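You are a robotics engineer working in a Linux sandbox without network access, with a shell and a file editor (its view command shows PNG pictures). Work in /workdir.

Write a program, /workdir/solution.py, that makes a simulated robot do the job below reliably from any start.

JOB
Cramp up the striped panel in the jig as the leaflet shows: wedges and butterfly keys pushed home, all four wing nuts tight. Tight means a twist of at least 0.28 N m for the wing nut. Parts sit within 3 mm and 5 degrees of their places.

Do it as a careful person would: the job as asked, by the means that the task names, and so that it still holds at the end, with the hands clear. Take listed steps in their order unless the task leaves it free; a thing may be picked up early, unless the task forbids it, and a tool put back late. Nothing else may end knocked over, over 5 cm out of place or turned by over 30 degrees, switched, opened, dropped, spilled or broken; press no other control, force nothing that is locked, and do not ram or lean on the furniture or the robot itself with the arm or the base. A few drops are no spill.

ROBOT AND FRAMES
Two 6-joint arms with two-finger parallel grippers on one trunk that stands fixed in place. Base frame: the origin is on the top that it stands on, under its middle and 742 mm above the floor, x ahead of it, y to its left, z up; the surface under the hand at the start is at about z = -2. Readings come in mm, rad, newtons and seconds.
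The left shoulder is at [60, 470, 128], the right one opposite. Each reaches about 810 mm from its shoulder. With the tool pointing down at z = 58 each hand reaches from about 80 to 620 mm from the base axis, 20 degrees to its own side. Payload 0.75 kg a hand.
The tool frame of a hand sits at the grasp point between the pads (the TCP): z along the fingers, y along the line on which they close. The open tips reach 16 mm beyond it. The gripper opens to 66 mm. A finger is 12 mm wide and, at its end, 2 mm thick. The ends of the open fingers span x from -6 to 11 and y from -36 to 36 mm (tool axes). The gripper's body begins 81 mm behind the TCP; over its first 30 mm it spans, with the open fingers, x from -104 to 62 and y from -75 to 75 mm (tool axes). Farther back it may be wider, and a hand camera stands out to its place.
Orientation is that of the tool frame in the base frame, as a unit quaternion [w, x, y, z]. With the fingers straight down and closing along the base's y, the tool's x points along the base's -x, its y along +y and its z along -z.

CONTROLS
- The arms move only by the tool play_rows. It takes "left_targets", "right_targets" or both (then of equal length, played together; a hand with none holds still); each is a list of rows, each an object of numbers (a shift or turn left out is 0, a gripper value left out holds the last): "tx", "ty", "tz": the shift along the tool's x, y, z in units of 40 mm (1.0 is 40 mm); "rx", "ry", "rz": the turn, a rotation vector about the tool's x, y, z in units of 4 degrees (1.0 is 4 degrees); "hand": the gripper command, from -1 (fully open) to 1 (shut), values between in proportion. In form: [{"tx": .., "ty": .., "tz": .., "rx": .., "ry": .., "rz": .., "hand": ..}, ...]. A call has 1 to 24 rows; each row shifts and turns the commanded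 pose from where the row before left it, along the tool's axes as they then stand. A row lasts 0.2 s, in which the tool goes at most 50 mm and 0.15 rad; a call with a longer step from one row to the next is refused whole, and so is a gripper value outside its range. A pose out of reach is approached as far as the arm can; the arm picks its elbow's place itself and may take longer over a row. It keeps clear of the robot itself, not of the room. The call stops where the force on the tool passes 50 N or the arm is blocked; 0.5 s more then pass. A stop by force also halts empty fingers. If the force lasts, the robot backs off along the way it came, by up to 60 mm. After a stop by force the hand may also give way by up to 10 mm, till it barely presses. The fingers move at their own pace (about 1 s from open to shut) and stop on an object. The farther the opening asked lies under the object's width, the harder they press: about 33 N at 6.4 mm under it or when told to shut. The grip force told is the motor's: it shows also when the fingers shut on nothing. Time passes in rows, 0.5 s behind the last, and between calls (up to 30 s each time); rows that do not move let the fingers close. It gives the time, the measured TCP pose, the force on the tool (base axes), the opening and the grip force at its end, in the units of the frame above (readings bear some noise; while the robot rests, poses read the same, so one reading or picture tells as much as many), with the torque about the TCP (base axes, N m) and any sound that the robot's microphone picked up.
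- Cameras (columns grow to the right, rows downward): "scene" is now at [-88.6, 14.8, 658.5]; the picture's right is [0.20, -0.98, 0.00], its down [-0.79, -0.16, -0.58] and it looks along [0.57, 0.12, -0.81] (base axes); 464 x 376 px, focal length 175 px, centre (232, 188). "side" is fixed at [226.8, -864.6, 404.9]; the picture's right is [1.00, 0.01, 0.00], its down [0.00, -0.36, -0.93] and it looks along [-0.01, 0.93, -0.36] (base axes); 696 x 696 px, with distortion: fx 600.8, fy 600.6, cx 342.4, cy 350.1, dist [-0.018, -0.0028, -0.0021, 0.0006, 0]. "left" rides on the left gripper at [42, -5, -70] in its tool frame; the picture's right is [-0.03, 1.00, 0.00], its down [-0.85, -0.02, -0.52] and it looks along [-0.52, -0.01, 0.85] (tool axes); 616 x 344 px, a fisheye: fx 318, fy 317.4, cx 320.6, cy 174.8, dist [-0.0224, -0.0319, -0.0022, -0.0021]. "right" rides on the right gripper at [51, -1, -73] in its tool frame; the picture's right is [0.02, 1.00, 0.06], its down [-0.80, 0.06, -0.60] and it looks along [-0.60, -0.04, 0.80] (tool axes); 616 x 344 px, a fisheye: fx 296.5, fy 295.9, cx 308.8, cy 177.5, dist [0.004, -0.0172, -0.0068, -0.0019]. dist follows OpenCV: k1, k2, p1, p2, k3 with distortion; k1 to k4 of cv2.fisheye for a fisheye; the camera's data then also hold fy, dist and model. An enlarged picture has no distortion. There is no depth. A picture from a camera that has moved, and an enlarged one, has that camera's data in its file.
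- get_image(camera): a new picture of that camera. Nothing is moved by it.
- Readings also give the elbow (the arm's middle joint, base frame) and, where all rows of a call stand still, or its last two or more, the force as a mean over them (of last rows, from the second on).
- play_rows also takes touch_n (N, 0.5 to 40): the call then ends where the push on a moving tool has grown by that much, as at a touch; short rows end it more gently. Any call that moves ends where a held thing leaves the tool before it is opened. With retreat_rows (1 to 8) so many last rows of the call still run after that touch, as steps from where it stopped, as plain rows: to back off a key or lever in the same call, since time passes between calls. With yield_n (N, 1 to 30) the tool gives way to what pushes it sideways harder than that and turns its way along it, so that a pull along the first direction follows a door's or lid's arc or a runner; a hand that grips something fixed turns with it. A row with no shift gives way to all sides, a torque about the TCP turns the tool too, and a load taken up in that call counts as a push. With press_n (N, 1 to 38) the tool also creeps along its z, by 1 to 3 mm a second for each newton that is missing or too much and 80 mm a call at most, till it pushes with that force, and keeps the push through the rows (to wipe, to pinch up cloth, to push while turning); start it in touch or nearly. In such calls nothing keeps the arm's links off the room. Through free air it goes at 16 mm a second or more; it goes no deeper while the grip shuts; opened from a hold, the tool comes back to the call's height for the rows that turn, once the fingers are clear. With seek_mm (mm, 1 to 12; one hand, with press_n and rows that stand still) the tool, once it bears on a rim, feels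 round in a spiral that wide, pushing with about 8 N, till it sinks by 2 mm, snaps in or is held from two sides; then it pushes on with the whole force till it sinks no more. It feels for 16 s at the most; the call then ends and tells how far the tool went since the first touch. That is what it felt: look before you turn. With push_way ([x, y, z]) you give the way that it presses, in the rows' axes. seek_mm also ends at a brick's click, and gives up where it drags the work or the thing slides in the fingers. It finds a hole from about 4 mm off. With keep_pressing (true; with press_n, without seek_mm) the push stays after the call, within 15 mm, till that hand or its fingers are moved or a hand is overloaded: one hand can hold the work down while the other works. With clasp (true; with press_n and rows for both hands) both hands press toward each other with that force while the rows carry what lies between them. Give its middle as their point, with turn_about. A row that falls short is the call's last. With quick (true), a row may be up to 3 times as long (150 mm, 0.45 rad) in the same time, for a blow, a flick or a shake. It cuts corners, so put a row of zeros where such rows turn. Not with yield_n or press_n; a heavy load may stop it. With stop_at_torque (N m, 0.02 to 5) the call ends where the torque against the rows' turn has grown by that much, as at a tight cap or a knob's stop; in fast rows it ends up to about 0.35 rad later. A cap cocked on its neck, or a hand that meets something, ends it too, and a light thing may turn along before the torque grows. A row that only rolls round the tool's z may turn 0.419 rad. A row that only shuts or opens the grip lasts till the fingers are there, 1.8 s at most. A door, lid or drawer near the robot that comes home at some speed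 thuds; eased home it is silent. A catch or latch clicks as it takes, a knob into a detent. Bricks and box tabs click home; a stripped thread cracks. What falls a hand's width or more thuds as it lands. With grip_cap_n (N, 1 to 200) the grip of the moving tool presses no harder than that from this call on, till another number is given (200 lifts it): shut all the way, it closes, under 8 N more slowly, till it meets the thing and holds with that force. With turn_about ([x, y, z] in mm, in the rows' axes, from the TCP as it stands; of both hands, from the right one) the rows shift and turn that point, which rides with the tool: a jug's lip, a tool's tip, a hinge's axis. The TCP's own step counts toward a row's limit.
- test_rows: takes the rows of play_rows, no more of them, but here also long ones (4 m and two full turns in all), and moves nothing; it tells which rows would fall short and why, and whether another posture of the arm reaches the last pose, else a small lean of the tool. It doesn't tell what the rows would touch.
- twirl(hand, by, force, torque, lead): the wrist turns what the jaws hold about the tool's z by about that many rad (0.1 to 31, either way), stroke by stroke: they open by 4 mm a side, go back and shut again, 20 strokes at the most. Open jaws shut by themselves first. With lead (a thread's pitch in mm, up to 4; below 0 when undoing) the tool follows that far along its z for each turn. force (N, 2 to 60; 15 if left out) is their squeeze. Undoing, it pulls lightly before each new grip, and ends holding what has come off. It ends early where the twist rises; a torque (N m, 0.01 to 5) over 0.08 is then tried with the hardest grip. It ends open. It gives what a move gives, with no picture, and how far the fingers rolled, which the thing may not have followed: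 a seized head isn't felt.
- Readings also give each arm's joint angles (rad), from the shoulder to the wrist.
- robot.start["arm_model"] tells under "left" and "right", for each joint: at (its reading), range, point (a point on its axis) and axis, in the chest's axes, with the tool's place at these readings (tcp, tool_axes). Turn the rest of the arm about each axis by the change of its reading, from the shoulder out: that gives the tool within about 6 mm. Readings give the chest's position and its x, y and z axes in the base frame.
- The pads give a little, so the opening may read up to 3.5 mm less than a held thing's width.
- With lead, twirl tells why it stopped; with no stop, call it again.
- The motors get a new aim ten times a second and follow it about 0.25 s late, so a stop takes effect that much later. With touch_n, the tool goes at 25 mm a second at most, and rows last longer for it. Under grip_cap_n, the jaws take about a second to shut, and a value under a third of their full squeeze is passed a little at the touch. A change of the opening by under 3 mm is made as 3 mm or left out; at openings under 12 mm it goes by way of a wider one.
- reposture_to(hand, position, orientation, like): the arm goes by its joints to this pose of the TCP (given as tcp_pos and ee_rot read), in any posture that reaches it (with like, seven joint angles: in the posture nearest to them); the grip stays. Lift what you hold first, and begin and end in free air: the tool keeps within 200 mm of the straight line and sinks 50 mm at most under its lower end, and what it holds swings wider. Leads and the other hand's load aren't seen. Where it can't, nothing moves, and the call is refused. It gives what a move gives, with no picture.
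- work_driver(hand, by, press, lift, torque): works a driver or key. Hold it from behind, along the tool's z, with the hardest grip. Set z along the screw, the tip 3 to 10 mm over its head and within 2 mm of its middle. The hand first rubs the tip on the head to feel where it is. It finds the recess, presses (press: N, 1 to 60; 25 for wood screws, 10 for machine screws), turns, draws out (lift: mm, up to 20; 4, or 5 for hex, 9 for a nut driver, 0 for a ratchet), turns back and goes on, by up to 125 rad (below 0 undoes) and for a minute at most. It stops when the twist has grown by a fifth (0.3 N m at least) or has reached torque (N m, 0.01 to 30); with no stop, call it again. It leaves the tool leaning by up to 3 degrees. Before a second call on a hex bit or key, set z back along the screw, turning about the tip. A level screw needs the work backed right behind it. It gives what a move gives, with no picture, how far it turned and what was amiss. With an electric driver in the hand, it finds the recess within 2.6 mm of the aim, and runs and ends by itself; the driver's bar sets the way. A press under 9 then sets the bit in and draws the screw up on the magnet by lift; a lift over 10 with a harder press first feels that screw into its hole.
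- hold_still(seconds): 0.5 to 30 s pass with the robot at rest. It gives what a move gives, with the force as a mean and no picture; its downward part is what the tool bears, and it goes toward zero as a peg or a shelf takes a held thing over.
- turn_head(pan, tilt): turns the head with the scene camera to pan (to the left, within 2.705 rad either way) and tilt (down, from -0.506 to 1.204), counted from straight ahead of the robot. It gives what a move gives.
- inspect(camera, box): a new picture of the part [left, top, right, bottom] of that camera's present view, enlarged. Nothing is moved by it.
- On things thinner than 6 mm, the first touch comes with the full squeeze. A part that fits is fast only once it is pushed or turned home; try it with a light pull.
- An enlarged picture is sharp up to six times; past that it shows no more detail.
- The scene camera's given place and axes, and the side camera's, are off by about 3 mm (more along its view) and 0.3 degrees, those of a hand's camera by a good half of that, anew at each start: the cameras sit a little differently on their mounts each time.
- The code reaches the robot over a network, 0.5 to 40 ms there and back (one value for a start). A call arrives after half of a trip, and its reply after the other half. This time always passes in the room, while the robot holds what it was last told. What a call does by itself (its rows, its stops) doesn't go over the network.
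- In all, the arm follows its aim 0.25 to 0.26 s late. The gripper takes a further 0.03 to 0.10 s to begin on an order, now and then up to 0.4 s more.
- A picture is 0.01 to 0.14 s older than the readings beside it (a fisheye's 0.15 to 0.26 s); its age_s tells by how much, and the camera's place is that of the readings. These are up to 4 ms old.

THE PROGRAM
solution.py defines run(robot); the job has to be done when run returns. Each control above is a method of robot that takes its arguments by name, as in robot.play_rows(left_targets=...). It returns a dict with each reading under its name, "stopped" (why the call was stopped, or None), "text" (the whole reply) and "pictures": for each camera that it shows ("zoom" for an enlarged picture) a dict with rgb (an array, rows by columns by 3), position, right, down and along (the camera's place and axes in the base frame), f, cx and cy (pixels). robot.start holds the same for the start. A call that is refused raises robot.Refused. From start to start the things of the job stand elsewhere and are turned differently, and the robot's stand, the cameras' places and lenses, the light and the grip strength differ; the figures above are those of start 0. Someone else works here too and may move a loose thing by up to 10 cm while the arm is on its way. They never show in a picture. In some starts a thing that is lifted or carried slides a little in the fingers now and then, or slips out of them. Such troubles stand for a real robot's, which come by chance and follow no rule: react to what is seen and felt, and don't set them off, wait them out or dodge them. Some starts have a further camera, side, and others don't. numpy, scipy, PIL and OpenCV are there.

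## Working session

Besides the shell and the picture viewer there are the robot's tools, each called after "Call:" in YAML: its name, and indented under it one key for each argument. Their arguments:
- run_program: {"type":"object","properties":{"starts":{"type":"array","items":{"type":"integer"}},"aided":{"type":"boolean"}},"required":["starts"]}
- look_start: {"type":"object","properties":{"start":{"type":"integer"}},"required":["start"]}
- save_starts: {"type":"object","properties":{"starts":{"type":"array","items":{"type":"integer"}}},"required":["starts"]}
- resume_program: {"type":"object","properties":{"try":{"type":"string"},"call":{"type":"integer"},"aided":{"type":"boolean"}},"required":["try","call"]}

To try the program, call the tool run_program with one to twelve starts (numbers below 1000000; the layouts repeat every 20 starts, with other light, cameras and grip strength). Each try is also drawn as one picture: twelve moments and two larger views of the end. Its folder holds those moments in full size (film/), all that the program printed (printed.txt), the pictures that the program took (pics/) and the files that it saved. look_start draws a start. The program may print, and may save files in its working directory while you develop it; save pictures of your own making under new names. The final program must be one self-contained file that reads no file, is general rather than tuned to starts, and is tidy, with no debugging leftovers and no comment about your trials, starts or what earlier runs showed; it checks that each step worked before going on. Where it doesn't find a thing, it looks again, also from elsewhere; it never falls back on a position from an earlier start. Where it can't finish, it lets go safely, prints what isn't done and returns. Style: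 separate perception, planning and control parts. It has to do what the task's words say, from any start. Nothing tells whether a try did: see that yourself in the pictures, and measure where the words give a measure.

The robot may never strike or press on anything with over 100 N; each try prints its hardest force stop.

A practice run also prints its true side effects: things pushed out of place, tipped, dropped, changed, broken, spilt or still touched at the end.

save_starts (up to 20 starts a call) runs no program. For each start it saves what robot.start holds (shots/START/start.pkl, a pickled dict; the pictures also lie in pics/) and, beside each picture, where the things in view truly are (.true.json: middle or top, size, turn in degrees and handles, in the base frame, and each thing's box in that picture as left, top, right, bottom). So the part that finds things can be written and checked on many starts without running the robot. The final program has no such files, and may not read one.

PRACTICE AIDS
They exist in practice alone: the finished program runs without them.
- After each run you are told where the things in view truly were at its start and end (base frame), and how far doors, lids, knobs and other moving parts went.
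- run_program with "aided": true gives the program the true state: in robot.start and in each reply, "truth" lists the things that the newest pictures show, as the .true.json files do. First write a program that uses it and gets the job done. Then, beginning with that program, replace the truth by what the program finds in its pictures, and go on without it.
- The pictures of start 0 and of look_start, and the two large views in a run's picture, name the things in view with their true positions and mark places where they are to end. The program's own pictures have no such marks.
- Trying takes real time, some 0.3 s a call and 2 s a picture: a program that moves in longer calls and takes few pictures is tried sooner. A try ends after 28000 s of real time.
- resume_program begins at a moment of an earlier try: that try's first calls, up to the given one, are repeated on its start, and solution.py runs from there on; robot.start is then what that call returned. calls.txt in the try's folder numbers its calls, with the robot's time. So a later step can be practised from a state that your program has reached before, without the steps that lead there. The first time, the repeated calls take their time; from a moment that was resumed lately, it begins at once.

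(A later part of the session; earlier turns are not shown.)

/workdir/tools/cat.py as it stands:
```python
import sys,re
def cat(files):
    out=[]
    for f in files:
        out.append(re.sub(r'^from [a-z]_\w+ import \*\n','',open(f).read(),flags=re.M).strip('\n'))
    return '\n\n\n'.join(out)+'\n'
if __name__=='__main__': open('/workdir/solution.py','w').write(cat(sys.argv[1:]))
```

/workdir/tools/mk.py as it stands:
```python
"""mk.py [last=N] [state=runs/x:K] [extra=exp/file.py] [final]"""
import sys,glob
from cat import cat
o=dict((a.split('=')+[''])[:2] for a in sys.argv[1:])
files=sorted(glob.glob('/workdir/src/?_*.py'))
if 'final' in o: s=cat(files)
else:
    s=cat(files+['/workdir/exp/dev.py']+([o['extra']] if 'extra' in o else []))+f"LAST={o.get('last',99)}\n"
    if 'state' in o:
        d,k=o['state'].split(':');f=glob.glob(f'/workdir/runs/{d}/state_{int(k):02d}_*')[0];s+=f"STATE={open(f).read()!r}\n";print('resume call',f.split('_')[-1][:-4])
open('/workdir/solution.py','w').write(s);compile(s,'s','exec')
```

```bash
cd /workdir && cat src/j_job.py
```

```text
from i_hands import *
# ======================================================================================
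# THE JOB: the leaflet's steps, each checked and, if need be, done again
# ======================================================================================


class Job:
    TRIES = 8

    def __init__(self, robot):
        self.hands = Hands(robot)
        self.eyes, self.scene, self.planner = self.hands.eyes, self.hands.scene, self.hands.planner
        self.seats = seats_of(self.scene.jig)
        self.survey()

    def steps(self):
        """Each step begins by putting a part in its seat, if there is none in it."""
        staves, wedges, keys, bars, washers, nuts = self.seats
        stages = [(self.close_up, staves), (self.line_up, staves), (self.push_home, wedges + keys + keys),
                  (self.check, bars + washers + nuts), (self.run_down, nuts), (self.snug_up, nuts[::-1]),
                  (self.tighten, nuts + nuts), (self.push_home, keys + wedges)]
        return [(step, seat) for step, seats in stages for seat in seats]

    def do(self):
        steps = self.steps()
        for k, (step, seat) in enumerate(steps):
            try:
                self.attempt(step, seat)
            except Exception as trouble:
                left = collections.Counter(seat.kind for seat in dict.fromkeys(seat for _, seat in steps[k:]))
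                print(f"Stopped, because {trouble}. Not home or not checked:",
                      ", ".join(f"{count} x {kind}" for kind, count in left.items()))
                break
        else:
            print("The panel is cramped up.")
        self.withdraw(seat)

    def attempt(self, step, seat):
        for tried in range(self.TRIES):
            try:
                if tried:
                    self.recover(seat)
                self.fill(seat)
                return step(seat)
            except (Trouble, ValueError):
                if tried == self.TRIES - 1:
                    raise

    def recover(self, seat):
        self.withdraw(seat)
        if seat.thing:
            with contextlib.suppress(Trouble):
                self.check(seat)
            self.withdraw(seat)
        self.survey()

    def withdraw(self, seat):
        """Frees the hands and takes them out of the way. A part that sticks in its seat is left there."""
        for tried in range(3):
            with contextlib.suppress(Trouble, ValueError):
                for arm in self.hands.arms:
                    at_seat = arm.holding and np.linalg.norm(arm.held.place - seat.pose[:3, 3]) < 35
                    if at_seat and not self.hands.comes_up(arm):
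                        self.leave(arm, seat)
                    elif arm.holding and tried:
                        self.hands.set_down_here(arm)
                return self.hands.clear()
        print("The hands could not be taken out of the way.")

    # ---- finding and checking

    def survey(self):
        """Has a fresh look at the table, and a close one for whatever is missing."""
        panorama = self.eyes.panorama()
        self.scene.find_all(panorama, self.loose(*PARTS))
        for kind in filter(self.scene.lacks, PARTS):
            self.hands.search(kind, panorama)
        self.scene.lost.clear()

    def loose(self, *kinds):
        seated = [seat.thing for seats in self.seats for seat in seats]
        return [thing for thing in self.scene.of(*kinds) if thing not in seated]

    def check(self, seat):
        """Sees that a part is in its seat; gives how far it is from home."""
        seen = None
        doubt = ((0.5, 0.5, 2, 0.01, 0.01, 0.3) if seat.kind == "nut" else
                 (1, 3, 2, 0.02, 0.01, 0.01) if seat.kind in STAVES else (1, 1, 2, 0.01, 0.01, 0.01))
        for seen in self.hands.sightings(seat.thing, doubt):
            if seat.holds(seen):
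                return seat.offset
        if not seen:
            self.scene.lose(seat.thing)
        seat.thing = None
        raise Trouble(f"the {seat.kind} is not in its place")

    # ---- putting the parts in

    def fill(self, seat):
        seat.thing = seat.thing or next(filter(seat.holds, self.loose(seat.kind)), None)
        if not seat.thing:
            {"wedge": self.drive_in, "key": self.drive_in, "bar": self.slip_on, "washer": self.slip_on,
             "nut": self.start_nut}.get(seat.kind, self.lay_stave)(seat)

    def bring(self, seat, goal):
        if not self.loose(seat.kind):
            raise Trouble(f"no loose {seat.kind} is to be seen")
        return self.hands.bring(self.planner.handiest(self.loose(seat.kind), goal), goal)

    def leave(self, arm, seat, at=None):
        seat.thing = arm.held
        self.hands.release(arm, at)

    def lay_stave(self, seat):
        """Lays a stave a little short of its place, for the finger's sake."""
        hands, last = self.hands, seat is self.seats[0][-1]
        short = self.scene.scale * (2.3 if last else 12)
        arm, end = self.bring(seat, shifted(seat.pose, -short * self.scene.jig.pose[:3, 0]))
        hands.carry(arm, shifted(end, 45 * Z))
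        hands.align(arm, shifted(end, 24 * Z), 0.8)
        depth = arm.held.corners[:, 2].max() - arm.tip[2]
        hands.lower(arm, shifted(end, (depth - 1) * last * Z), 0 if last else 1)
        self.leave(arm, seat, end)

    def drive_in(self, seat):
        arm, end = self.bring(seat, seat.pose)
        self.hands.insert(arm, end, PANEL_TOP * self.scene.scale + self.scene.jig.place[2] - end[2, 3])
        self.press_in(arm, seat, end)

    def press_in(self, arm, seat, end, enough=3):
        hands = self.hands
        hands.work_down(arm, end, (1, 4, 8, 12, 16), enough)
        hands.lower(arm, end, 21, pace=8)
        hands.lower(arm, arm.held.pose, 2, pace=10)
        self.leave(arm, seat)

    def slip_on(self, seat):
        hands = self.hands
        arm, end = self.bring(seat, seat.pose)
        hands.insert(arm, end, STUD_TOP * self.scene.scale + self.scene.jig.place[2] - end[2, 3])
        hands.work_down(arm, end, (1, 2, 4, 6, 8, 10), 3.5)
        hands.lower(arm, end, 10 if seat.kind == "bar" else 1)
        hands.lower(arm, arm.held.pose, 1)
        self.leave(arm, seat, end)

    def start_nut(self, seat):
        """Sets a nut on its stud and turns it till the thread holds it against a light pull."""
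        hands = self.hands
        arm, end = self.bring(seat, shifted(seat.pose, (STUD_TOP - WASHER_TOP) * self.scene.scale * Z))
        start = self.planner.before_turn(arm, end, 40 * DEG)
        hands.carry(arm, shifted(start, 25 * Z))
        for k in range(6):
            aim = shifted(start, 0.8 * (k > 1) * rot(2.4 * k * Z)[0])
            hands.align(arm, shifted(aim, 5.5 * Z))
            hands.lower(arm, shifted(aim, -Z), 4, pace=2)
            hands.lower(arm, arm.held.pose @ flat(0, 0, 0, -40 * DEG), 4, pace=8)
            taken = arm.held.pose
            if not hands.comes_up(arm):
                hands.lower(arm, taken, 1)
                return self.leave(arm, seat, flat(*end[:2, 3], taken[2, 3], yaw_of(taken)))
        raise Trouble("a nut does not take on its thread")

    # ---- bringing them home

    def close_up(self, seat):
        """Pushes a stave up to the fence or to the stave before it."""
        scale, axes = self.scene.scale, self.scene.jig.pose[:3, :3]
        for _ in range(3):
            short = -self.check(seat)[0]
            if short < 0.8:
                return
            touch = pose(seat.pose[:3, 3], axes) @ flat(-STAVE_WIDTH / 2 * scale - 5, 0, 20 * scale - 8)
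            self.hands.push(seat.thing, touch, axes[:, 0], 5, short + 7)
            seat.thing.pose = shifted(seat.thing.pose, short * axes[:, 0])
        raise Trouble("a stave does not close up")

    def line_up(self, seat):
        """Pushes a stave endwise against a side rail, so that the pockets face each other squarely."""
        scale, jig = self.scene.scale, self.scene.jig
        way = far_side(jig) * jig.pose[:3, 1]
        self.hands.push(seat.thing, shifted(seat.pose, (20 * scale - 5) * Z - (140 * scale + 5) * way), way, 4)

    def push_home(self, seat):
        """Pushes a wedge or key ever harder, and wiggles it in between, till it is down."""
        thing = seat.thing
        for force in (18, None, 26, None, 34):
            high = self.check(seat)[2]
            if high < 1.2 and np.hypot(*seat.offset[:2]) < 1.6:
                return
            if force:
                self.hands.push(thing, thing.pose @ pose((thing.size[2] - high) * Z), -Z, force, high + 6)
                thing.pose = shifted(thing.pose, -0.7 * high * Z)
            else:
                self.wiggle(seat)
        if np.linalg.norm(self.check(seat)) > 2.5:
            raise Trouble(f"the {seat.kind} does not go home")

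    def wiggle(self, seat):
        """Grips a part that has caught in its seat and works it toward the middle and down."""
        thing = seat.thing
        end = min(likenesses(thing, seat.pose), key=lambda end: angle(end[:3, 0], thing.pose[:3, 0]))
        _, arm, grip, _ = self.planner.best_hop(thing, thing.pose, [end])
        if arm:
            self.hands.grasp(arm, thing, grip)
            self.press_in(arm, seat, shifted(end, (end[:3, 3] - thing.place) * (0.4, 0.4, 0)), -3)

    def run_down(self, seat):
        """Turns a nut till it just bears, and no more: alone on its bar, it would tip that up."""
        nut = seat.thing
        for _ in range(16):
            arm = self.hands.fork(nut)
            by = (seat.offset[2] - 0.1) / PITCH * 2 * np.pi
            if by < 0.5 or self.hands.stroke(arm, nut, by, SNUG, max(0.0, by - 2.5)) or by < 2:
                return self.hands.unfork(arm)
        raise Trouble("a nut does not run down")

    def snug_up(self, seat):
        self.tighten(seat, SNUG)

    def tighten(self, seat, twist=TIGHT):
        nut = seat.thing
        for _ in range(8):
            arm = self.hands.fork(nut)
            if self.hands.stroke(arm, nut, 2 * np.pi, twist):
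                self.hands.unfork(arm)
                if self.check(seat)[2] < 2.5:
                    return
                break
        raise Trouble("a nut does not get tight on its washer")


def run(robot):
    try:
        job = Job(robot)
    except Trouble as trouble:
        print(f"Nothing is done, because {trouble}.")
    else:
        job.do()
```

```bash
cd /workdir && python tools/mk.py final && wc solution.py && python -m pyflakes solution.py 2>&1 | head; sed -n 1,520p solution.py
```

```text
  2325  13461 113732 solution.py
python3.13: No module named pyflakes
"""Cramps up the striped panel: staves, wedges, butterfly keys, bars, washers and wing nuts.

MODELS      the arms, the parts and the parts' seats in the jig
PERCEPTION  finds the things, and where the hands truly are, by fitting the models to pictures
PLANNING    chooses grips, hand-overs and ways through the air
CONTROL     moves the soft arms; fetches, inserts, pushes and turns
THE JOB     takes the leaflet's steps in their order and checks each
"""

import collections
import contextlib
import copy
import functools
import itertools
import time

import cv2
import numpy as np
from scipy import ndimage
from scipy.linalg import block_diag
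from scipy.spatial import ConvexHull
from scipy.spatial.transform import Rotation
from scipy.stats import theilslopes


class Trouble(Exception):
    """A step did not work."""


# ======================================================================================
# GEOMETRY: poses (4 x 4, mm) and solid models
# ======================================================================================

DEG = np.pi / 180
X, Y, Z = np.eye(3)


def unit(v):
    v = np.asarray(v, float)
    return v / np.maximum(np.linalg.norm(v, axis=-1, keepdims=True), 1e-12)


def rot(vector):
    return cv2.Rodrigues(np.asarray(vector, float))[0]


def rotvec(matrix):
    return Rotation.from_matrix(matrix[:3, :3]).as_rotvec()


def pose(place=(0, 0, 0), turn=None):
    """A pose from a place and a rotation matrix or vector."""
    out = np.eye(4)
    out[:3, 3] = place
    if turn is not None:
        out[:3, :3] = turn if np.ndim(turn) == 2 else rot(turn)
    return out


def flat(x, y, z=0.0, yaw=0.0):
    return pose((x, y, z), Z * yaw)


def inv(p):
    return pose(-p[:3, :3].T @ p[:3, 3], p[:3, :3].T)


def apply(p, points):
    return np.asarray(points, float) @ p[:3, :3].T + p[:3, 3]


def shifted(p, by):
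    return pose(p[:3, 3] + by, p[:3, :3])


def nudged(p, step):
    """The pose shifted and turned along its own axes."""
    return p @ pose(step[:3], step[3:6])


def difference(a, b):
    """The step with which nudged(a, step) is b."""
    d = inv(a) @ b
    return np.r_[d[:3, 3], rotvec(d)]


def spread(at, axes, sizes):
    """The covariance of steps of one pose, from six spreads along and about the axes of another."""
    d = inv(at) @ axes
    carry = block_diag(d[:3, :3], d[:3, :3])
    carry[:3, 3:] = np.cross(d[:3, 3], d[:3, :3].T).T
    return carry @ np.diag(np.square(sizes)) @ carry.T


def swung(p, point, turn):
    """The pose turned about a point, both in its parent's axes."""
    return pose(point, turn) @ shifted(p, -np.asarray(point, float))


def tipping(a, b):
    """The shortest turn that takes one direction to another."""
    return unit(np.cross(a, b) + 1e-9 * X) * angle(a, b)


def yaw_of(p):
    return np.arctan2(p[1, 0], p[0, 0])


def angle(a, b):
    return np.arccos(np.clip(unit(a) @ unit(b), -1, 1))


def wrap(a, period=2 * np.pi):
    return (a + period / 2) % period - period / 2


def box(x0, x1, y0, y1, z0, z1):
    return np.array(list(itertools.product((x0, x1), (y0, y1), (z0, z1))), float)


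def prism(outline, z0, z1):
    return np.array([(x, y, z) for z in (z0, z1) for x, y in outline], float)


def rectangle(x0, x1, y0, y1, z, inset=0.0):
    (x0, x1), (y0, y1) = sorted((x0, x1)), sorted((y0, y1))
    return box(x0 + inset, x1 - inset, y0 + inset, y1 - inset, z, z)[::2]


def bevelled(x0, x1, y0, y1, levels):
    """A block given by (height, inset) pairs."""
    return np.vstack([rectangle(x0, x1, y0, y1, z, inset) for z, inset in levels])


def turned(x, y, levels, sides=24):
    """A round piece given by (height, radius) pairs."""
    a = np.arange(sides) * 2 * np.pi / sides
    grow = 2 / (1 + np.cos(np.pi / sides))
    return np.vstack([np.c_[x + r * grow * np.cos(a), y + r * grow * np.sin(a), np.full(sides, z)]
                      for z, r in levels])


class Frame:
    """Something with a pose, which may ride on another frame."""

    def __init__(self, local=None, parent=None, shape=None):
        self.local = np.eye(4) if local is None else local
        self.parent = parent
        self.shape = shape

    @property
    def pose(self):
        return self.local if self.parent is None else self.parent.pose @ self.local

    @pose.setter
    def pose(self, value):
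        self.local = value if self.parent is None else inv(self.parent.pose) @ value

    @property
    def place(self):
        return self.pose[:3, 3]

    def attach(self, parent):
        now = self.pose
        self.parent = parent
        self.pose = now

    def rides_on(self, other):
        return self is other or (self.parent is not None and self.parent.rides_on(other))


class Convex:
    """The convex hull of some corners: its planes and its edges."""

    def __init__(self, corners):
        self.corners = np.asarray(corners, float)
        hull = ConvexHull(self.corners)
        _, first = np.unique(hull.equations.round(5) + 0.0, axis=0, return_index=True)
        self.planes = hull.equations[first]
        self.middle = (self.corners.min(0) + self.corners.max(0)) / 2
        self.radius = np.linalg.norm(self.corners - self.middle, axis=1).max()
        normals = hull.equations[:, :3]
        self.edges = [(*sorted(set(hull.simplices[i]) & set(hull.simplices[j])), normals[i], normals[j])
                      for i, others in enumerate(hull.neighbors) for j in others
                      if i < j and normals[i] @ normals[j] < 0.9999]

    def outside(self, points):
        """How far the points lie outside the farthest plane; below zero inside."""
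        return (points @ self.planes[:, :3].T + self.planes[:, 3]).max(-1)

    def crossing(self, origin, rays):
        """Where rays enter and leave, as shares of their lengths."""
        slope = rays @ self.planes[:, :3].T
        slope[slope == 0] = 1e-12
        at = -(self.planes[:, :3] @ origin + self.planes[:, 3]) / slope
        return np.where(slope < 0, at, 0).max(1), np.where(slope > 0, at, 1).min(1).clip(max=1)


class Shape:
    """A solid made of convex pieces with convex cut-outs, and points along its edges."""

    def __init__(self, pieces, scale=1.0, spacing=1.0):
        self.pieces = [(Convex(np.asarray(piece[0]) * scale), [Convex(np.asarray(c) * scale) for c in piece[1:]])
                       for piece in pieces]
        self.hull = Convex(np.vstack([solid.corners for solid, _ in self.pieces]))
        points, ways, faces, lengths, lines = [], [], [], [], []
        for solid, cuts in self.pieces:
            for convex in [solid] + cuts:
                for a, b, face_a, face_b in convex.edges:
                    if convex is not solid and face_a @ face_b > 0.93:
                        continue
                    a, b = convex.corners[a], convex.corners[b]
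                    count = max(1, int(round(np.linalg.norm(b - a) / spacing)))
                    points.append(a + np.outer((np.arange(count) + 0.5) / count, b - a))
                    ways += [unit(b - a)] * count
                    faces += [(face_a, face_b)] * count
                    lengths += [np.linalg.norm(b - a) / count] * count
                    lines += [len(points)] * count
        points, ways, faces = np.vstack(points), np.array(ways), np.array(faces)
        smooth = (faces[:, 0] * faces[:, 1]).sum(1) > 0.93
        keep = self._real_edges(points, ways, faces, smooth)
        self.points, self.ways, self.faces, self.smooth = points[keep], ways[keep], faces[keep], smooth[keep]
        self.lengths, self.lines = np.array(lengths)[keep], np.array(lines)[keep]

    def _real_edges(self, points, ways, faces, smooth):
        """Leaves out what lies inside the solid, in the air or within a flat face."""
        across = np.cross(ways, faces[:, 0])
        filled = sum(self.holds(points + 0.05 * (np.cos(a) * faces[:, 0] + np.sin(a) * across)).astype(int)
                     for a in (np.arange(24) + 0.5) * np.pi / 12)
        return np.where(smooth, (filled > 0) & (filled <= 12), filled % 12 != 0)

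    def holds(self, points):
        inside = np.zeros(len(points), bool)
        for solid, cuts in self.pieces:
            here = solid.outside(points) < 0
            for cut in cuts:
                here &= cut.outside(points) > 0
            inside |= here
        return inside

    def clearance(self, points):
        return np.min([solid.outside(points) for solid, _ in self.pieces], axis=0)

    def hides(self, origin, points, slack=0.5):
        """Which points the solid hides from the origin."""
        rays = points - origin
        far = np.linalg.norm(rays, axis=1)
        hidden = np.zeros(len(points), bool)
        for solid, cuts in self.pieces:
            to = solid.middle - origin
            along = np.clip(rays @ to / far, 0, far)
            near = np.flatnonzero(~hidden & (np.linalg.norm(rays * (along / far)[:, None] - to, axis=1) < solid.radius))
            if len(near):
                enter, leave = solid.crossing(origin, rays[near])
                through = leave - enter
                for cut in cuts:
                    a, b = cut.crossing(origin, rays[near])
                    through -= (np.minimum(b, leave) - np.maximum(a, enter)).clip(0)
                hidden[near] = through * far[near] > slack
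        return hidden


# ======================================================================================
# MODELS: the arms
# ======================================================================================


class Kinematics:
    """One arm: waist, shoulder, elbow, forearm roll, wrist pitch and tool roll."""

    def __init__(self, model, chest):
        used = [0, 1, 3, 4, 5, 6]
        points, axes = np.array(model["point"])[used], np.array(model["axis"])[used]
        at = np.array(model["at"])[used]
        self.signs = np.array([axes[0, 2], 1, 1, axes[0, 2], 1, axes[0, 2]]).round()
        self.low, self.high = np.sort(np.array(model["range"])[used] * self.signs[:, None]).T
        self.shoulder = points[1] + chest
        self.upper = np.linalg.norm(points[2] - points[1])
        self.crank = np.arctan2((points[2] - points[1]) @ np.cross(axes[1], Z), (points[2] - points[1])[2]) - at[1]
        self.fore = np.linalg.norm(points[4] - points[2])
        self.hand = np.linalg.norm(model["tcp"] - points[4])

    def chain(self, joints):
        """The tool's pose, and a point and the axis of each joint."""
        waist = rot(Z * joints[0])
        elbow = self.shoulder + self.upper * waist @ rot(Y * (joints[1] + self.crank))[:, 2]
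        fore = waist @ rot(Y * (joints[1] + joints[2])) @ rot(Z * joints[3])
        wrist = elbow + self.fore * fore[:, 2]
        tool = fore @ rot(Y * joints[4]) @ rot(Z * joints[5])
        return (pose(wrist + self.hand * tool[:, 2], tool),
                np.array([self.shoulder, self.shoulder, elbow, wrist, wrist, wrist]),
                np.array([Z, waist[:, 1], waist[:, 1], fore[:, 2], fore[:, 1], tool[:, 2]]))

    def tool(self, joints):
        return self.chain(joints)[0]

    def wrist(self, joints):
        leans = np.array([joints[1] + self.crank, joints[1] + joints[2]])
        out, up = np.sin(leans) @ (self.upper, self.fore), np.cos(leans) @ (self.upper, self.fore)
        return self.shoulder + (out * np.cos(joints[0]), out * np.sin(joints[0]), up)

    def heel(self, joints):
        """The corner at the top of the cranked upper arm."""
        lean = np.sin(joints[1])
        return self.shoulder + self.upper * np.cos(self.crank) * np.array(
            [lean * np.cos(joints[0]), lean * np.sin(joints[0]), np.cos(joints[1])])

    def jacobian(self, joints, point=None):
        tool, points, axes = self.chain(joints)
        return np.vstack([np.cross(axes, (tool[:3, 3] if point is None else point) - points).T, axes.T])

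    def joints(self, tool):
        """The joint angles for a pose; beyond reach, those of the stretched arm."""
        wrist = tool[:3, 3] - self.hand * tool[:3, 2] - self.shoulder
        waist = np.arctan2(wrist[1], wrist[0])
        bend = np.arccos(np.clip((wrist @ wrist - self.upper ** 2 - self.fore ** 2) / (2 * self.upper * self.fore), -1, 1))
        lean = (np.arctan2(np.hypot(*wrist[:2]), wrist[2])
                - np.arctan2(self.fore * np.sin(bend), self.upper + self.fore * np.cos(bend)))
        rest = (rot(Z * waist) @ rot(Y * (lean + bend))).T @ tool[:3, :3]
        return np.array([waist, lean - self.crank, bend + self.crank, np.arctan2(rest[1, 2], rest[0, 2]),
                         np.arccos(np.clip(rest[2, 2], -1, 1)), np.arctan2(rest[2, 1], -rest[2, 0])])


# ======================================================================================
# MODELS: the parts and their places in the jig (nominal mm; z = 0 is a thing's foot)
# ======================================================================================

RAIL_TOP, PANEL_TOP, BAR_TOP, WASHER_TOP, STUD_TOP = 34.0, 54.0, 78.0, 82.5, 90.0
FENCE, STAVE_WIDTH, POCKET_DEPTH, POCKETS = 78.1, 52.0, 10.0, (22.0, -65.0)
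STUD_X, STUD_Y, SLOT_Y, WEDGE_LEAN = 106.0, 112.0, 48.0, 4 * DEG
WEDGE_HOME, PITCH = 21.5, 1.25
SNUG, TIGHT = 0.36, 0.9
TRAY_TOP, WALL_GAP = 10.0, 55.0
TRAY_SEATS = {"wedge": [(117, y, 12) for y in (-34, 34)], "washer": [(x, y, 19) for x in (0, 58) for y in (-34, 34)]}
STAVES = ["dark stave", "light stave"]
PARTS = {"dark stave": 2, "light stave": 1, "wedge": 2, "key": 4, "bar": 2, "washer": 4, "nut": 4}
# The directions of its own that a part may have up when it lies, and the lean from which it falls back on its foot.
RESTS = {"dark stave": [Z, Y, -Y], "light stave": [Z, Y], "wedge": [(0, 1, 0.07), X], "key": [Z, X, Y, -Z],
         "bar": [Z, Y], "washer": [Z], "nut": [Z, (0, 2, -1), Y, (1, 3, 0), (-1, 3, 0)]}
SAFE_LEAN = {"dark stave": 55 * DEG, "light stave": 55 * DEG, "key": 30 * DEG, "bar": 44 * DEG,
             "washer": 45 * DEG, "nut": 33 * DEG}
FINGERTIP = np.array([4.0, 0.0, 15.0])


def jig_pieces():
    pieces = [[box(-124.9, 124.9, -164.9, 164.9, 0, 12)],
              [bevelled(FENCE, 96.2, -90, 90, [(12, 0), (49, 0), (52, 3)])]]
    for s in (1, -1):
        pieces += [[box(-121.9, 121.9, s * 97.1, s * 126.9, 12, RAIL_TOP)],
                   [bevelled(-70, 70, s * 140.45, s * 158, [(12, 0), (43, 0), (46, 3)])],
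                   [np.vstack([rectangle(-122, x, s * 24, s * 72, z) for x, z in ((-84, 12), (-89.45, 54))])]]
        pieces += [[bevelled(-95, -82.15, s * a, s * b, [(12, 0), (52, 0), (54, 2)])]
                   for a, b in ((24, SLOT_Y - 15.65), (SLOT_Y + 15.65, 72))]
        for t in (1, -1):
            pieces += [[turned(t * STUD_X, s * STUD_Y, [(RAIL_TOP, 3.95), (88.4, 3.95), (STUD_TOP, 2.95)], 20)],
                       [turned(t * 105, s * 148, [(11, 4), (12.2, 4)], 20)]]
    return pieces


def tray_pieces():
    slots = [box(x - 5.6, x + 5.6, y - 15.7, y + 15.7, z, 36) for x, y, z in TRAY_SEATS["wedge"]]
    pegs = [[turned(x, y, [(low, radius), (high, radius)])]
            for x, y, z in TRAY_SEATS["washer"] for low, high, radius in ((TRAY_TOP, z, 7), (z, z + 4, 3.3))]
    return [[box(-140, 140, -62, 62, 0, TRAY_TOP)], [box(98, 136, -60, 60, TRAY_TOP, 36)] + slots] + pegs


def stave_pieces(pockets):
    cuts = [prism([(x - 6.4, s * 26), (x + 6.4, s * 26), (x + 12.4, s * 6.6), (x - 12.4, s * 6.6)], 20 - POCKET_DEPTH, 20)
            for x, s in pockets]
    return [[bevelled(-140, 140, -26, 26, [(0, 0.4), (0.4, 0), (20, 0)])] + cuts]


def key_pieces():
    return [[[(side * (half - inset), end * max(y - inset, 0), z)
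              for side in (1, -1) for half, y in ((6, 0), (12, 19)) for z, inset in ((0, 1), (1.3, 0), (24, 0))]]
            for end in (1, -1)]


def nut_pieces():
    wing = [(6, 1), (12, 3), (19, 11), (19.5, 18), (16, 22), (11, 20), (6, 11)]
    return ([[turned(0, 0, [(0, 8), (10, 8)]), turned(0, 0, [(0, 4.3), (10, 4.3)])]]
            + [[[(s * x, y, z) for x, z in wing for y in (-2, 2)]] for s in (1, -1)])


def finger_pieces(side):
    """A finger in tool axes, with the inner edge of its tip at y = 0."""
    def slab(outline):
        return [(x, side * y, z) for x, z, outer in outline for y in (0.104 * (14.2 - z), outer)]

    waist = [(-20.6, -40, 25.8), (20.2, -40, 25.8)]
    knuckle = [(x, z, 25.8) for x, z in ((27.2, -47.6), (28.7, -52.4), (27.2, -57.2), (20, -81), (-20, -81), (-25.4, -53))]
    return [[slab([(-0.5, 14.2, 1.45), (9.5, 14.2, 1.45)] + waist)], [slab(waist + knuckle)]]


def hand_pieces():
    """The gripper's body, its bracket and the hand camera, in tool axes."""
    return [[box(-38, 38, -75, 75, -125, -81)], [box(36, 66, -20, 20, -100, -60)],
            [np.vstack([rectangle(-104, 0, -32, 32, -81), rectangle(-140, 40, -32, 32, -170)])]]


def trunk_pieces(shoulders):
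    """What stands still of the robot: the camera's post and the feet of the arms."""
    pieces = [[turned(0, 0, [(-10, 52), (5, 52), (55, 45)], 12)],
              [np.vstack([turned(x, 0, [(z, 35)], 12) for x, z in ((0, 0), (-200, 500))])]]
    for x, y, z in shoulders:
        pieces += [[turned(x, y, [(-10, radius), (top, radius)], 12)]
                   for radius, top in ((105, 11), (65, 82), (35, z + 25))]
    return pieces


def guard_pieces(shoulders):
    """The room round its arms' feet that the robot keeps its hands out of."""
    return [[box(x - 109, x + 109, y - 109, y + 109, -10, 90)] for x, y, _ in shoulders]


def leaflet_pieces(right, left):
    return [[[(x, y, z) for x, z in ((-8, 0), (180, 330), (300, 0)) for y in (right - 6, left + 6)]]]


PIECES = {
    "jig": jig_pieces(),
    "tray": tray_pieces(),
    "dark stave": stave_pieces([(x, 1) for x in POCKETS]),
    "light stave": stave_pieces([(-s * x, s) for x in POCKETS for s in (1, -1)]),
    "key": key_pieces(),
    "wedge": [[np.vstack([rectangle(-15, 15, -3.5, 3.5, 0), rectangle(-15, 15, -8.4, 8.4, 70)])]],
    "bar": [[box(-124, 124, -14, 14, 0, 24)] + [turned(x, 0, [(0, 4.8), (24, 4.8)]) for x in (-STUD_X, STUD_X)]],
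    "washer": [[turned(0, 0, [(0, 12), (4.5, 12)], 36), turned(0, 0, [(0, 4.5), (4.5, 4.5)])]],
    "nut": nut_pieces(),
}


@functools.cache
def shape_of(kind, scale):
    return Shape(PIECES[kind], scale, spacing=0.5 if kind in ("key", "washer", "nut") else 1.0)


class Thing(Frame):
    """A part of the job, the jig or the tray."""

    def __init__(self, kind, scale, at=None):
        super().__init__(at, None, shape_of(kind, scale))
        self.kind, self.scale = kind, scale
        self.size = np.ptp(self.shape.hull.corners, axis=0)

    @property
    def corners(self):
        return apply(self.pose, self.shape.hull.corners)

    @property
    def middle(self):
        return apply(self.pose, self.shape.hull.middle)

    @property
    def long(self):
        return self.size.max() > 100

    @property
    def up(self):
        """The direction of its own that points up."""
        return self.pose[2, :3]

    @property
    def fallen(self):
        return angle(self.up, Z) > 45 * DEG

    def lying(self, at, up):
        """Its pose as it lies over a level pose's origin with that direction of its own up."""
        turn = pose(turn=tipping(up, Z))
        corners = apply(turn, self.shape.hull.corners)
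        return at @ shifted(turn, -np.r_[(corners.min(0) + corners.max(0))[:2] / 2, corners[:, 2].min()])


class Seat:
    """A place in the jig, and the part that has been put there."""

    SLACK = {"wedge": (3, 3, 24), "key": (3, 3, 11), "bar": (3, 3, 4), "washer": (3, 3, 4), "nut": (2, 2, 11)}

    def __init__(self, jig, kind, place, yaw=0.0, lean=0.0):
        self.jig, self.kind, self.thing = jig, kind, None
        self.pose = jig.pose @ pose(np.multiply(place, jig.scale), -lean * Y) @ flat(0, 0, 0, yaw)

    @property
    def offset(self):
        """How far the part is off, along the jig's axes."""
        return (self.thing.place - self.pose[:3, 3]) @ self.jig.pose[:3, :3]

    def holds(self, thing):
        """Whether a thing is in this place, though maybe not yet home."""
        off = (thing.place - self.pose[:3, 3]) @ self.jig.pose[:3, :3]
        lean = angle(thing.pose[:3, 2], self.pose[:3, 2])
        return (np.abs(off) < self.SLACK.get(self.kind, (20, 4, 6))).all() and lean < 6 * DEG


def far_side(jig):
    """Along the jig's y, the side that lies farthest from the nearer arm: the staves are pushed there."""
    return -np.copysign(1, jig.place[1] * jig.pose[1, 1])


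def seats_of(jig):
    """The seats of the staves, wedges, keys, bars, washers and nuts, in the leaflet's order."""
    quarter, flush = np.pi / 2, 0.4 * far_side(jig)
    studs = [(x, y) for y in (STUD_Y, -STUD_Y) for x in (STUD_X, -STUD_X)]
    return ([Seat(jig, STAVES[row % 2], (FENCE - (row + 0.5) * STAVE_WIDTH, flush, RAIL_TOP), -quarter if row else quarter)
             for row in range(3)],
            [Seat(jig, "wedge", (-81.4, y, WEDGE_HOME), quarter, WEDGE_LEAN) for y in (SLOT_Y, -SLOT_Y)],
            [Seat(jig, "key", (FENCE + (side - 3) * STAVE_WIDTH / 2, flush + side * y, PANEL_TOP - POCKET_DEPTH), quarter)
             for side in (1, -1) for y in POCKETS],
            [Seat(jig, "bar", (0, y, PANEL_TOP)) for y in (STUD_Y, -STUD_Y)],
            [Seat(jig, "washer", (x, y, BAR_TOP)) for x, y in studs],
            [Seat(jig, "nut", (x, y, WASHER_TOP)) for x, y in studs])


# ======================================================================================
# PERCEPTION: fitting solid models to the edges in pictures
# ======================================================================================


class View:
    """A pinhole picture, its camera's frame and the edges in it."""
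```

```bash
cd /workdir && sed -n 521,960p solution.py
```

```text
    BINS = 12

    def __init__(self, picture, camera, covers=()):
        self.rgb = picture["rgb"]
        self.f = float(picture["f"])
        self.centre = np.array([picture["cx"], picture["cy"]], float) - 0.5
        self.size = np.array(self.rgb.shape[1::-1])
        self.camera = camera
        self.covers = list(covers)
        self.soft = cv2.GaussianBlur(self.rgb.astype(np.float32), (0, 0), 0.9)
        self.gx = cv2.Sobel(self.soft, cv2.CV_32F, 1, 0, scale=0.125)
        self.gy = cv2.Sobel(self.soft, cv2.CV_32F, 0, 1, scale=0.125)
        slopes = np.sqrt((self.gx[::3, ::3] ** 2 + self.gy[::3, ::3] ** 2).mean(2))
        self.noise = max(0.15, float(np.percentile(slopes, 40)))

    def project(self, points):
        v = apply(inv(self.camera.pose), points)
        return self.centre + self.f * v[..., :2] / np.maximum(v[..., 2:], 1e-3)

    def shows(self, pixels, border=3):
        return ((pixels >= border) & (pixels <= self.size - 1 - border)).all(-1)

    def hidden(self, points, things):
        out = np.zeros(len(points), bool)
        for thing in list(things) + self.covers:
            back = inv(thing.pose)
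            rest = np.flatnonzero(~out)
            out[rest] = thing.shape.hides(apply(back, self.camera.place), apply(back, points[rest]))
        return out

    def colours(self, pixels):
        return sample(self.soft, pixels[None])[0]

    def without(self, things):
        """The same view, less the edges that these things explain."""
        free = np.ones(self.size[::-1], np.uint8)
        for thing in [*things, *self.covers]:
            outline = Outline(self, thing, things, 2)
            widths = 1.5 + 0.8 * self.f / np.linalg.norm(outline.world - self.camera.place, axis=1)
            for pixel, width in zip(outline.pixels.round().astype(int).tolist(), widths):
                cv2.circle(free, pixel, round(width), 0, -1)
        rest = copy.copy(self)
        rest.gx, rest.gy = self.gx * free[..., None], self.gy * free[..., None]
        rest.distances = self._distances(free)
        return rest

    def distances(self):
        """For each direction of edge, the distance to the nearest such edge."""
        return self._distances(1)

    def _distances(self, free):
        xx, yy, xy = (cv2.transform(a * b, np.full((1, 3), 1 / 3))
                      for a, b in ((self.gx, self.gx), (self.gy, self.gy), (self.gx, self.gy)))
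        way = 0.5 * np.arctan2(2 * xy, xx - yy)
        level = 1.6 * self.noise + 0.004 * cv2.transform(self.soft, np.full((1, 3), 1 / 3))
        strength = 100 * np.minimum(np.sqrt(xx + yy) / level, 200)
        edges = cv2.Canny((strength * np.cos(way)).astype(np.int16), (strength * np.sin(way)).astype(np.int16),
                          120, 220, L2gradient=True)
        rows, columns = np.nonzero(edges * free)
        distances = np.empty((self.BINS,) + edges.shape, np.float16)
        for k in range(self.BINS):
            along = np.abs(wrap(way[rows, columns] - k * np.pi / self.BINS, np.pi)) < np.pi / self.BINS
            mask = np.ones(edges.shape, np.uint8)
            mask[rows[along], columns[along]] = 0
            distances[k] = cv2.distanceTransform(mask, cv2.DIST_L2, 3).clip(max=999)
        return distances


def sample(image, pixels):
    pixels = np.asarray(pixels, np.float32)
    return cv2.remap(image, pixels[..., 0], pixels[..., 1], cv2.INTER_LINEAR, borderMode=cv2.BORDER_REPLICATE)


class Outline:
    """Points on the edges of a thing that a view should show."""

    def __init__(self, view, thing, others=(), spacing=5.0, only=None):
        self.view, self.thing = view, thing
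        shape, at = thing.shape, thing.pose
        eye = apply(inv(at), view.camera.place)
        facing = np.einsum("nkj,nj->nk", shape.faces, eye - shape.points) > 0
        pixels = view.project(apply(at, shape.points))
        wanted = view.shows(pixels) & (~shape.smooth | (facing[:, 0] != facing[:, 1]))
        if only is not None:
            wanted &= only(apply(at, shape.points))
        index = np.flatnonzero(wanted)
        ahead = view.project(apply(at, shape.points[index] + shape.ways[index] * shape.lengths[index, None]))
        run = np.cumsum(np.minimum(np.linalg.norm(ahead - pixels[index], axis=1) / spacing, 1))
        index = index[np.diff(np.floor(run), prepend=0) > 0]
        index = index[~view.hidden(apply(at, shape.points[index]), {thing, *others})]
        self.points, self.ways, self.lines = shape.points[index], shape.ways[index], shape.lines[index]
        self.update()

    def __len__(self):
        return len(self.points)

    def update(self):
        at = self.thing.pose
        self.world = apply(at, self.points)
        self.pixels = self.view.project(self.world)
        self.along = unit(self.view.project(apply(at, self.points + 0.1 * self.ways)) - self.pixels)
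        self.across = self.along[:, ::-1] * (1, -1)

    def slopes(self, frames):
        """How the pixels move with a step of each of the frames."""
        camera = self.view.camera.pose
        v = apply(inv(camera), self.world)
        depth = np.maximum(v[:, 2], 1.0)
        lens = np.zeros((len(v), 2, 3))
        lens[:, 0, 0] = lens[:, 1, 1] = self.view.f / depth
        lens[:, :, 2] = -self.view.f * v[:, :2] / depth[:, None] ** 2
        out = np.zeros((len(v), 2, 6 * len(frames)))
        for k, frame in enumerate(frames):
            sign = int(self.thing.rides_on(frame)) - int(self.view.camera.rides_on(frame))
            if sign:
                at = frame.pose
                shift = sign * lens @ (camera[:3, :3].T @ at[:3, :3])
                out[:, :, 6 * k:6 * k + 3] = shift
                out[:, :, 6 * k + 3:6 * k + 6] = np.cross(apply(inv(at), self.world)[:, None], shift)
        return out

    def match(self, reach):
        """The offset (px) of the likeliest edge across each point, and how clear it is (0 to 1)."""
        view = self.view
        steps = np.arange(-np.ceil(2.5 * reach + 1), np.ceil(2.5 * reach + 1) + 0.1, 1.0)
        line = self.pixels[:, None] + steps[:, None] * self.across[:, None]
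        slope = 0
        for side in (-2, 0, 2):
            at = line + side * self.along[:, None]
            slope = slope + (sample(view.gx, at) * self.across[:, :1, None] + sample(view.gy, at) * self.across[:, 1:, None])
        slope = np.sqrt((slope ** 2).mean(2)) / 3
        before, peak, after = slope[:, :-2], slope[:, 1:-1], slope[:, 2:]
        bend = np.maximum(2 * peak - before - after, 1e-6)
        offsets = steps[1:-1] + np.clip(0.5 * (after - before) / bend, -0.5, 0.5)
        level = 2.0 * view.noise + 0.008 * view.colours(self.pixels).mean(1, keepdims=True)
        strongest = cv2.dilate(slope.astype(np.float32), np.ones((1, 9), np.uint8))[:, 1:-1]
        clear = np.where((peak >= before) & (peak > after) & (peak > 0.5 * level) & (peak > 0.25 * strongest),
                         peak ** 2 / (peak ** 2 + level ** 2), 0)
        best = (clear * peak ** 0.3 * np.exp(-0.5 * (offsets / reach) ** 2)).argmax(1)
        rows = np.arange(len(best))
        return offsets[rows, best], clear[rows, best]

    def support(self):
        """For each point, how well an edge of the picture bears it out (0 to 1)."""
        if not len(self):
            return np.zeros(0)
        offsets, clear = self.match(1.0)
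        return clear * np.exp(-0.5 * (offsets / 0.8) ** 2)


class Fit:
    """Moves frames till the things' edges lie on those of the views.

    doubts maps each frame that may move to its uncertainty: six spreads along and
    about its own axes, or their covariance.
    """

    def __init__(self, views, things, doubts, others=(), only=None, spacing=5.0):
        self.views, self.things, self.only, self.spacing = list(views), list(things), only, spacing
        self.others = {*things, *others}
        self.frames = list(doubts)
        self.start = self.state
        self.prior = np.zeros((6 * len(doubts),) * 2)
        for k, doubt in enumerate(doubts.values()):
            doubt = np.asarray(doubt, float)
            self.prior[6 * k:6 * k + 6, 6 * k:6 * k + 6] = doubt if doubt.ndim == 2 else np.diag(doubt ** 2)
        self.prior += 1e-10 * np.eye(len(self.prior))
        self.stiffness = np.linalg.inv(self.prior)
        self.covariance = self.prior
        self.trace()

    @property
    def state(self):
        return [frame.local for frame in self.frames]

    @state.setter
    def state(self, poses):
        for frame, local in zip(self.frames, poses):
            frame.local = local

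    def trace(self):
        outlines = [Outline(view, thing, self.others, self.spacing, self.only)
                    for view in self.views for thing in self.things]
        self.outlines = [outline for outline in outlines if len(outline)]

    def move(self, state, step):
        self.state = [nudged(local, step[6 * k:6 * k + 6]) for k, local in enumerate(state)]
        for outline in self.outlines:
            outline.update()

    def strain(self):
        return np.concatenate([difference(a, b) for a, b in zip(self.start, self.state)])

    def guesses(self, count, tries):
        """Promising steps within the doubts, by an annealed random search."""
        random = np.random.default_rng(0)
        root = np.linalg.cholesky(self.prior)
        thin = max(1, sum(map(len, self.outlines)) // 250)
        parts = []
        for outline in self.outlines:
            across = outline.across[::thin]
            bins = np.round(np.arctan2(across[:, 1], across[:, 0]) / np.pi * View.BINS).astype(int) % View.BINS
            parts.append((outline.view, outline.pixels[::thin], outline.slopes(self.frames)[::thin] @ root, bins))
        slopes = np.concatenate([part[2] for part in parts])
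        power, axes = np.linalg.eigh(np.einsum("nik,nil->kl", slopes, slopes) / len(slopes))
        power = np.sqrt(power.clip(1e-9))

        def scores(steps, reach):
            total = 0
            for view, pixels, slope, bins in parts:
                at = np.rint(pixels[:, :, None] + slope @ steps.T).astype(np.int32)
                far = view.distances[bins[:, None], at[:, 1].clip(0, view.size[1] - 1), at[:, 0].clip(0, view.size[0] - 1)]
                total = total + (1 / (1 + (far.astype(np.float32) / reach) ** 2)).sum(0)
            return total / len(slopes) - 0.002 * (steps ** 2).sum(1)

        def distinct(steps, values, apart, most):
            order, kept = np.argsort(-values), []
            spots = steps @ axes * power
            while len(order) and len(kept) < most:
                kept.append(order[0])
                order = order[np.linalg.norm(spots[order] - spots[order[0]], axis=1) > apart]
            return steps[kept]

        reach = max(2.0, power.max() / 3)
        steps = 1.2 * random.standard_normal((tries, len(root)))
        while reach > 1.2:
            best = distinct(steps, scores(steps, reach), reach, tries // 40)
            jumps = random.standard_normal((len(best), 30, len(root))) * np.minimum(0.6, 0.5 * reach / power)
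            jumps[:, 0] = 0
            steps = (best[:, None] + jumps @ axes.T).reshape(-1, len(root))
            reach *= 0.75
        return distinct(steps, scores(steps, 1.5), 2.0, count) @ root.T

    def refine(self, reaches):
        for reach in reaches:
            if not self.outlines:
                return
            rows, offsets, weights = [], [], []
            for outline in self.outlines:
                offset, clear = outline.match(reach)
                rows.append(np.einsum("ni,nik->nk", outline.across, outline.slopes(self.frames)))
                offsets.append(offset)
                weights.append(clear / np.sqrt(1 + np.bincount(outline.lines)[outline.lines] / 10))
            rows, offsets, weights = np.vstack(rows), np.concatenate(offsets), np.concatenate(weights)
            strain, step = self.strain(), np.zeros(len(self.prior))
            for _ in range(4):
                weight = weights / (1 + ((offsets - rows @ step) / reach) ** 2) ** 2 / max(1.0, reach) ** 2
                self.covariance = np.linalg.inv(rows.T @ (rows * weight[:, None]) + self.stiffness)
                step = self.covariance @ (rows.T @ (weight * offsets) - self.stiffness @ strain)
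            self.move(self.state, step)

    def support(self, thing=None):
        """The share of the edges that the views bear out, and the number of points."""
        values = [o.support() for o in self.outlines if thing in (None, o.thing)]
        return (float(np.concatenate(values).mean()), sum(map(len, values))) if values else (0.0, 0)

    def solve(self, guesses=4, tries=1200):
        if not self.outlines:
            return self
        first, results = self.state, []
        for step in [np.zeros(len(self.prior))] + list(self.guesses(guesses, tries) if guesses else []):
            self.move(first, step)
            self.refine((3, 2, 1.4, 1))
            share, count = self.support()
            strain = self.strain()
            results.append((share * min(count, 300) - 0.3 * strain @ self.stiffness @ strain, self.state))
        self.state = max(results, key=lambda result: result[0])[1]
        self.trace()
        self.refine((1.5, 1, 0.8, 0.7))
        return self

    def undo(self):
        self.state = self.start


# ======================================================================================
# PERCEPTION: finding the things on the table
# ======================================================================================


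class Overhead:
    """A view redrawn from straight above at some height, with colours relative to the ground's."""

    def __init__(self, view, middle, half, step=3.0):
        self.view, self.step = view, step
        xs, ys = (np.arange(-h, h + step / 2, step) for h in np.broadcast_to(half, 2))
        self.places = middle + np.stack(np.meshgrid(xs, ys, [0.0], indexing="ij"), -1)[:, :, 0]
        self.pixels = view.project(self.places)
        self.free = view.shows(self.pixels)
        self.tones = np.log(sample(view.soft, self.pixels) + 4)
        warmth = self.warmth
        self.tones -= np.median(self.tones[warmth <= np.percentile(warmth, 60)], axis=0)

    @property
    def warmth(self):
        return self.tones[..., 0] - self.tones[..., 2]

    def likeness(self, kind):
        """How much each place looks like a thing of that kind (0 to 1)."""
        red, green, blue = np.moveaxis(self.tones, -1, 0)
        value = {"key": np.minimum(np.minimum(-blue / 0.6, (0.45 - red) / 0.3), (red - blue) / 0.22),
                 "leaflet": np.minimum((blue + 0.15) / 0.25, red / 0.7),
                 "washer": np.minimum(np.minimum((red - blue) / 0.2, (blue + 0.5) / 0.2), (0.9 - red + blue) / 0.4),
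                 "wedge": (red - green - 0.55) / 0.3,
                 "nut": (green - blue - 0.5) / 0.5}.get(kind, (red - blue) / 0.45)
        return (value.clip(0, 1) * self.free).astype(np.float32)

    def edginess(self):
        """How strong an edge each place has close by (0 to 1)."""
        view = self.view
        contrast = np.sqrt(((view.gx ** 2 + view.gy ** 2) / (view.soft + 15) ** 2).mean(2)) * (view.distances.min(0) == 0)
        reach = round(2.5 * view.f / np.linalg.norm(self.places.mean((0, 1)) - view.camera.place))
        contrast = cv2.dilate(contrast, np.ones((2 * reach + 1,) * 2, np.uint8))
        return (sample(contrast, self.pixels) / 0.05 - 0.3).clip(0, 1) * self.free

    def exclude(self, things, margin=3):
        hidden = self.view.hidden(self.places.reshape(-1, 3), things).reshape(self.free.shape)
        self.free &= ~ndimage.binary_dilation(hidden, iterations=round(margin / self.step))

    def largest(self, mask):
        """The corners of the hull of a mask's largest patch."""
        labels, _ = ndimage.label(ndimage.binary_opening(mask, iterations=2))
        if not labels.any():
            return None
        places = self.places[labels == np.bincount(labels[labels > 0]).argmax()]
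        return places[ConvexHull(places[:, :2]).vertices]

    def left_edge(self):
        """A level pose on the table's left edge, with x along it."""
        table = ndimage.binary_opening(self.free & (self.warmth < 0.15), iterations=2)
        edge = np.array([places[row][-1] for places, row in zip(self.places, table) if places[0, 0] > 200 and row.any()])
        slope, y, *_ = theilslopes(edge[:, 1], edge[:, 0], method="joint")
        return flat(0, y, 0, np.arctan(slope))

    def table(self):
        """The room over the table."""
        return Convex(prism(self.largest(self.free & (self.warmth < 0.15))[:, :2], -999, 999))

    def blobs(self, likeness, size, count):
        """Level poses at which an oblong of that size stands out."""
        half, rim = np.asarray(size[:2]) / 2, 12.0
        steps = np.arange(-(n := int((np.hypot(*half) + rim) / self.step) + 1), n + 1) * self.step
        grid = np.stack(np.meshgrid(steps, steps, indexing="ij"), -1)
        yaws, scores = np.arange(0, np.pi, 8.0 / half.max()), []
        for yaw in yaws:
            beyond = (np.abs(grid @ rot(Z * yaw)[:2, :2]) - half).max(-1)
            inside, around = beyond <= 0, (beyond > 0.4 * rim) & (beyond < rim)
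            scores.append(cv2.filter2D(likeness, -1, inside / inside.sum() - 0.7 * around / around.sum()))
        best, which, found = np.max(scores, 0), np.argmax(scores, 0), []
        while len(found) < count and best.max() > 0.1:
            at = np.unravel_index(best.argmax(), best.shape)
            found.append(flat(*self.places[at], yaws[which[at]]))
            best[(np.abs(apply(inv(found[-1]), self.places)[..., :2]) < 1.2 * half).all(-1)] = 0
        return found


def best_fit(views, choices, doubt, others, guesses=3):
    """Fits each of the things chosen; gives (support, thing) of the one that fits best."""
    results = [(Fit(views, [thing], {thing: doubt}, others, spacing=3).solve(guesses, 600).support(), thing)
               for thing in choices]
    return max(((share * count / (count + 8), thing) for (share, count), thing in results),
               key=lambda result: result[0], default=(0.0, None))


class Scene:
    """What is known of the things. Their sizes share one scale, which the jig gives.

    In the scene's own axes the table's top lies at TABLE. How high the robot truly stands
    against it is found by the hand cameras, and goes into each arm's Calibration.
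    """

    TABLE = -2.0
    MIDDLE, HALF = np.array([360.0, 0.0, 0.0]), (400, 720)

    def __init__(self, view, shoulders):
        self.scale, self.things, self.lost, self.last_seen = 1.0, [], [], {}
        self.fixtures = [Frame(shape=Shape(trunk_pieces(shoulders), spacing=50))]
        self.guard = Frame(shape=Shape(guard_pieces(shoulders), spacing=500))
        self.table = Overhead(view, self.MIDDLE, self.HALF).table()
        self.jig = self._find_jig(view)
        self.things.append(self.jig)
        self.find(view, STAVES, 3)
        self._find_leaflet(view)
        self.wall = Frame(self.overhead(view, 0).left_edge() @ pose(WALL_GAP * Y),
                          shape=Shape([[box(-600, 1200, 0, 400, -100, 900)]], spacing=500))
        self.fixtures.append(self.wall)

    def of(self, *kinds):
        return [thing for thing in self.things if thing.kind in kinds]

    def lose(self, thing):
        thing.attach(None)
        self.things.remove(thing)
        self.lost.append(thing)
        self.last_seen[thing.kind] = thing.middle

    def lacks(self, kind):
        return len(self.of(kind)) < PARTS[kind]

    def overhead(self, view, height, but=None, middle=MIDDLE, half=HALF):
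        """The table from above, without the fixtures and these things, or else all that are known."""
        overhead = Overhead(view, np.r_[middle[:2], self.TABLE + height], half)
        overhead.free &= self.table.outside(overhead.places) < -8
        overhead.exclude(self.fixtures + (self.things if but is None else but))
        return overhead

    def ground(self, places):
        """The height of whatever is uppermost at these places."""
        heights = self.TABLE + np.arange(0, 100, 0.5)
        columns = places[:, None] * (1, 1, 0) + heights[:, None] * Z
        filled = np.zeros(columns.shape[:2], bool)
        for thing in self.things:
            points = apply(inv(thing.pose), columns)
            near = np.linalg.norm(points - thing.shape.hull.middle, axis=-1) < thing.shape.hull.radius
            filled[near] |= thing.shape.holds(points[near])
        return np.where(filled, heights + 0.25, self.TABLE).max(1)

    def _find_jig(self, view):
        eye, overhead = view.camera.place, self.overhead(view, 15)
        for guess in (1.0, 1.06, 0.94):
            for at in overhead.blobs(overhead.likeness("jig"), Thing("jig", 1.0).size * guess, 2):
                at = shifted(at, -15 * Z)
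                at = pose(eye + (at[:3, 3] - eye) / guess, at[:3, :3])
                choices = []
                for yaw in (0, np.pi):
                    jig = Thing("jig", 1.0, at @ flat(0, 0, 0, yaw))
                    ray = np.r_[apply(inv(jig.pose), eye), 0, 0, 0]
                    doubt = np.diag(np.square([10, 10, 0, 0, 0, 0.05])) + np.outer(ray, ray) * 0.03 ** 2
                    choices.append(best_fit([view], [jig], doubt, [], guesses=6))
                support, jig = max(choices, key=lambda choice: choice[0])
                if support > 0.55:
                    self.scale = float((eye[2] - self.TABLE) / (eye[2] - jig.place[2]))
                    return Thing("jig", self.scale, pose(eye + (jig.place - eye) * self.scale, jig.pose[:3, :3]))
        raise Trouble("the jig is not to be seen")

    def _find_leaflet(self, view):
        """The leaflet leans back from its foot, the longest edge of it that faces the camera."""
        overhead = self.overhead(view, 0)
```

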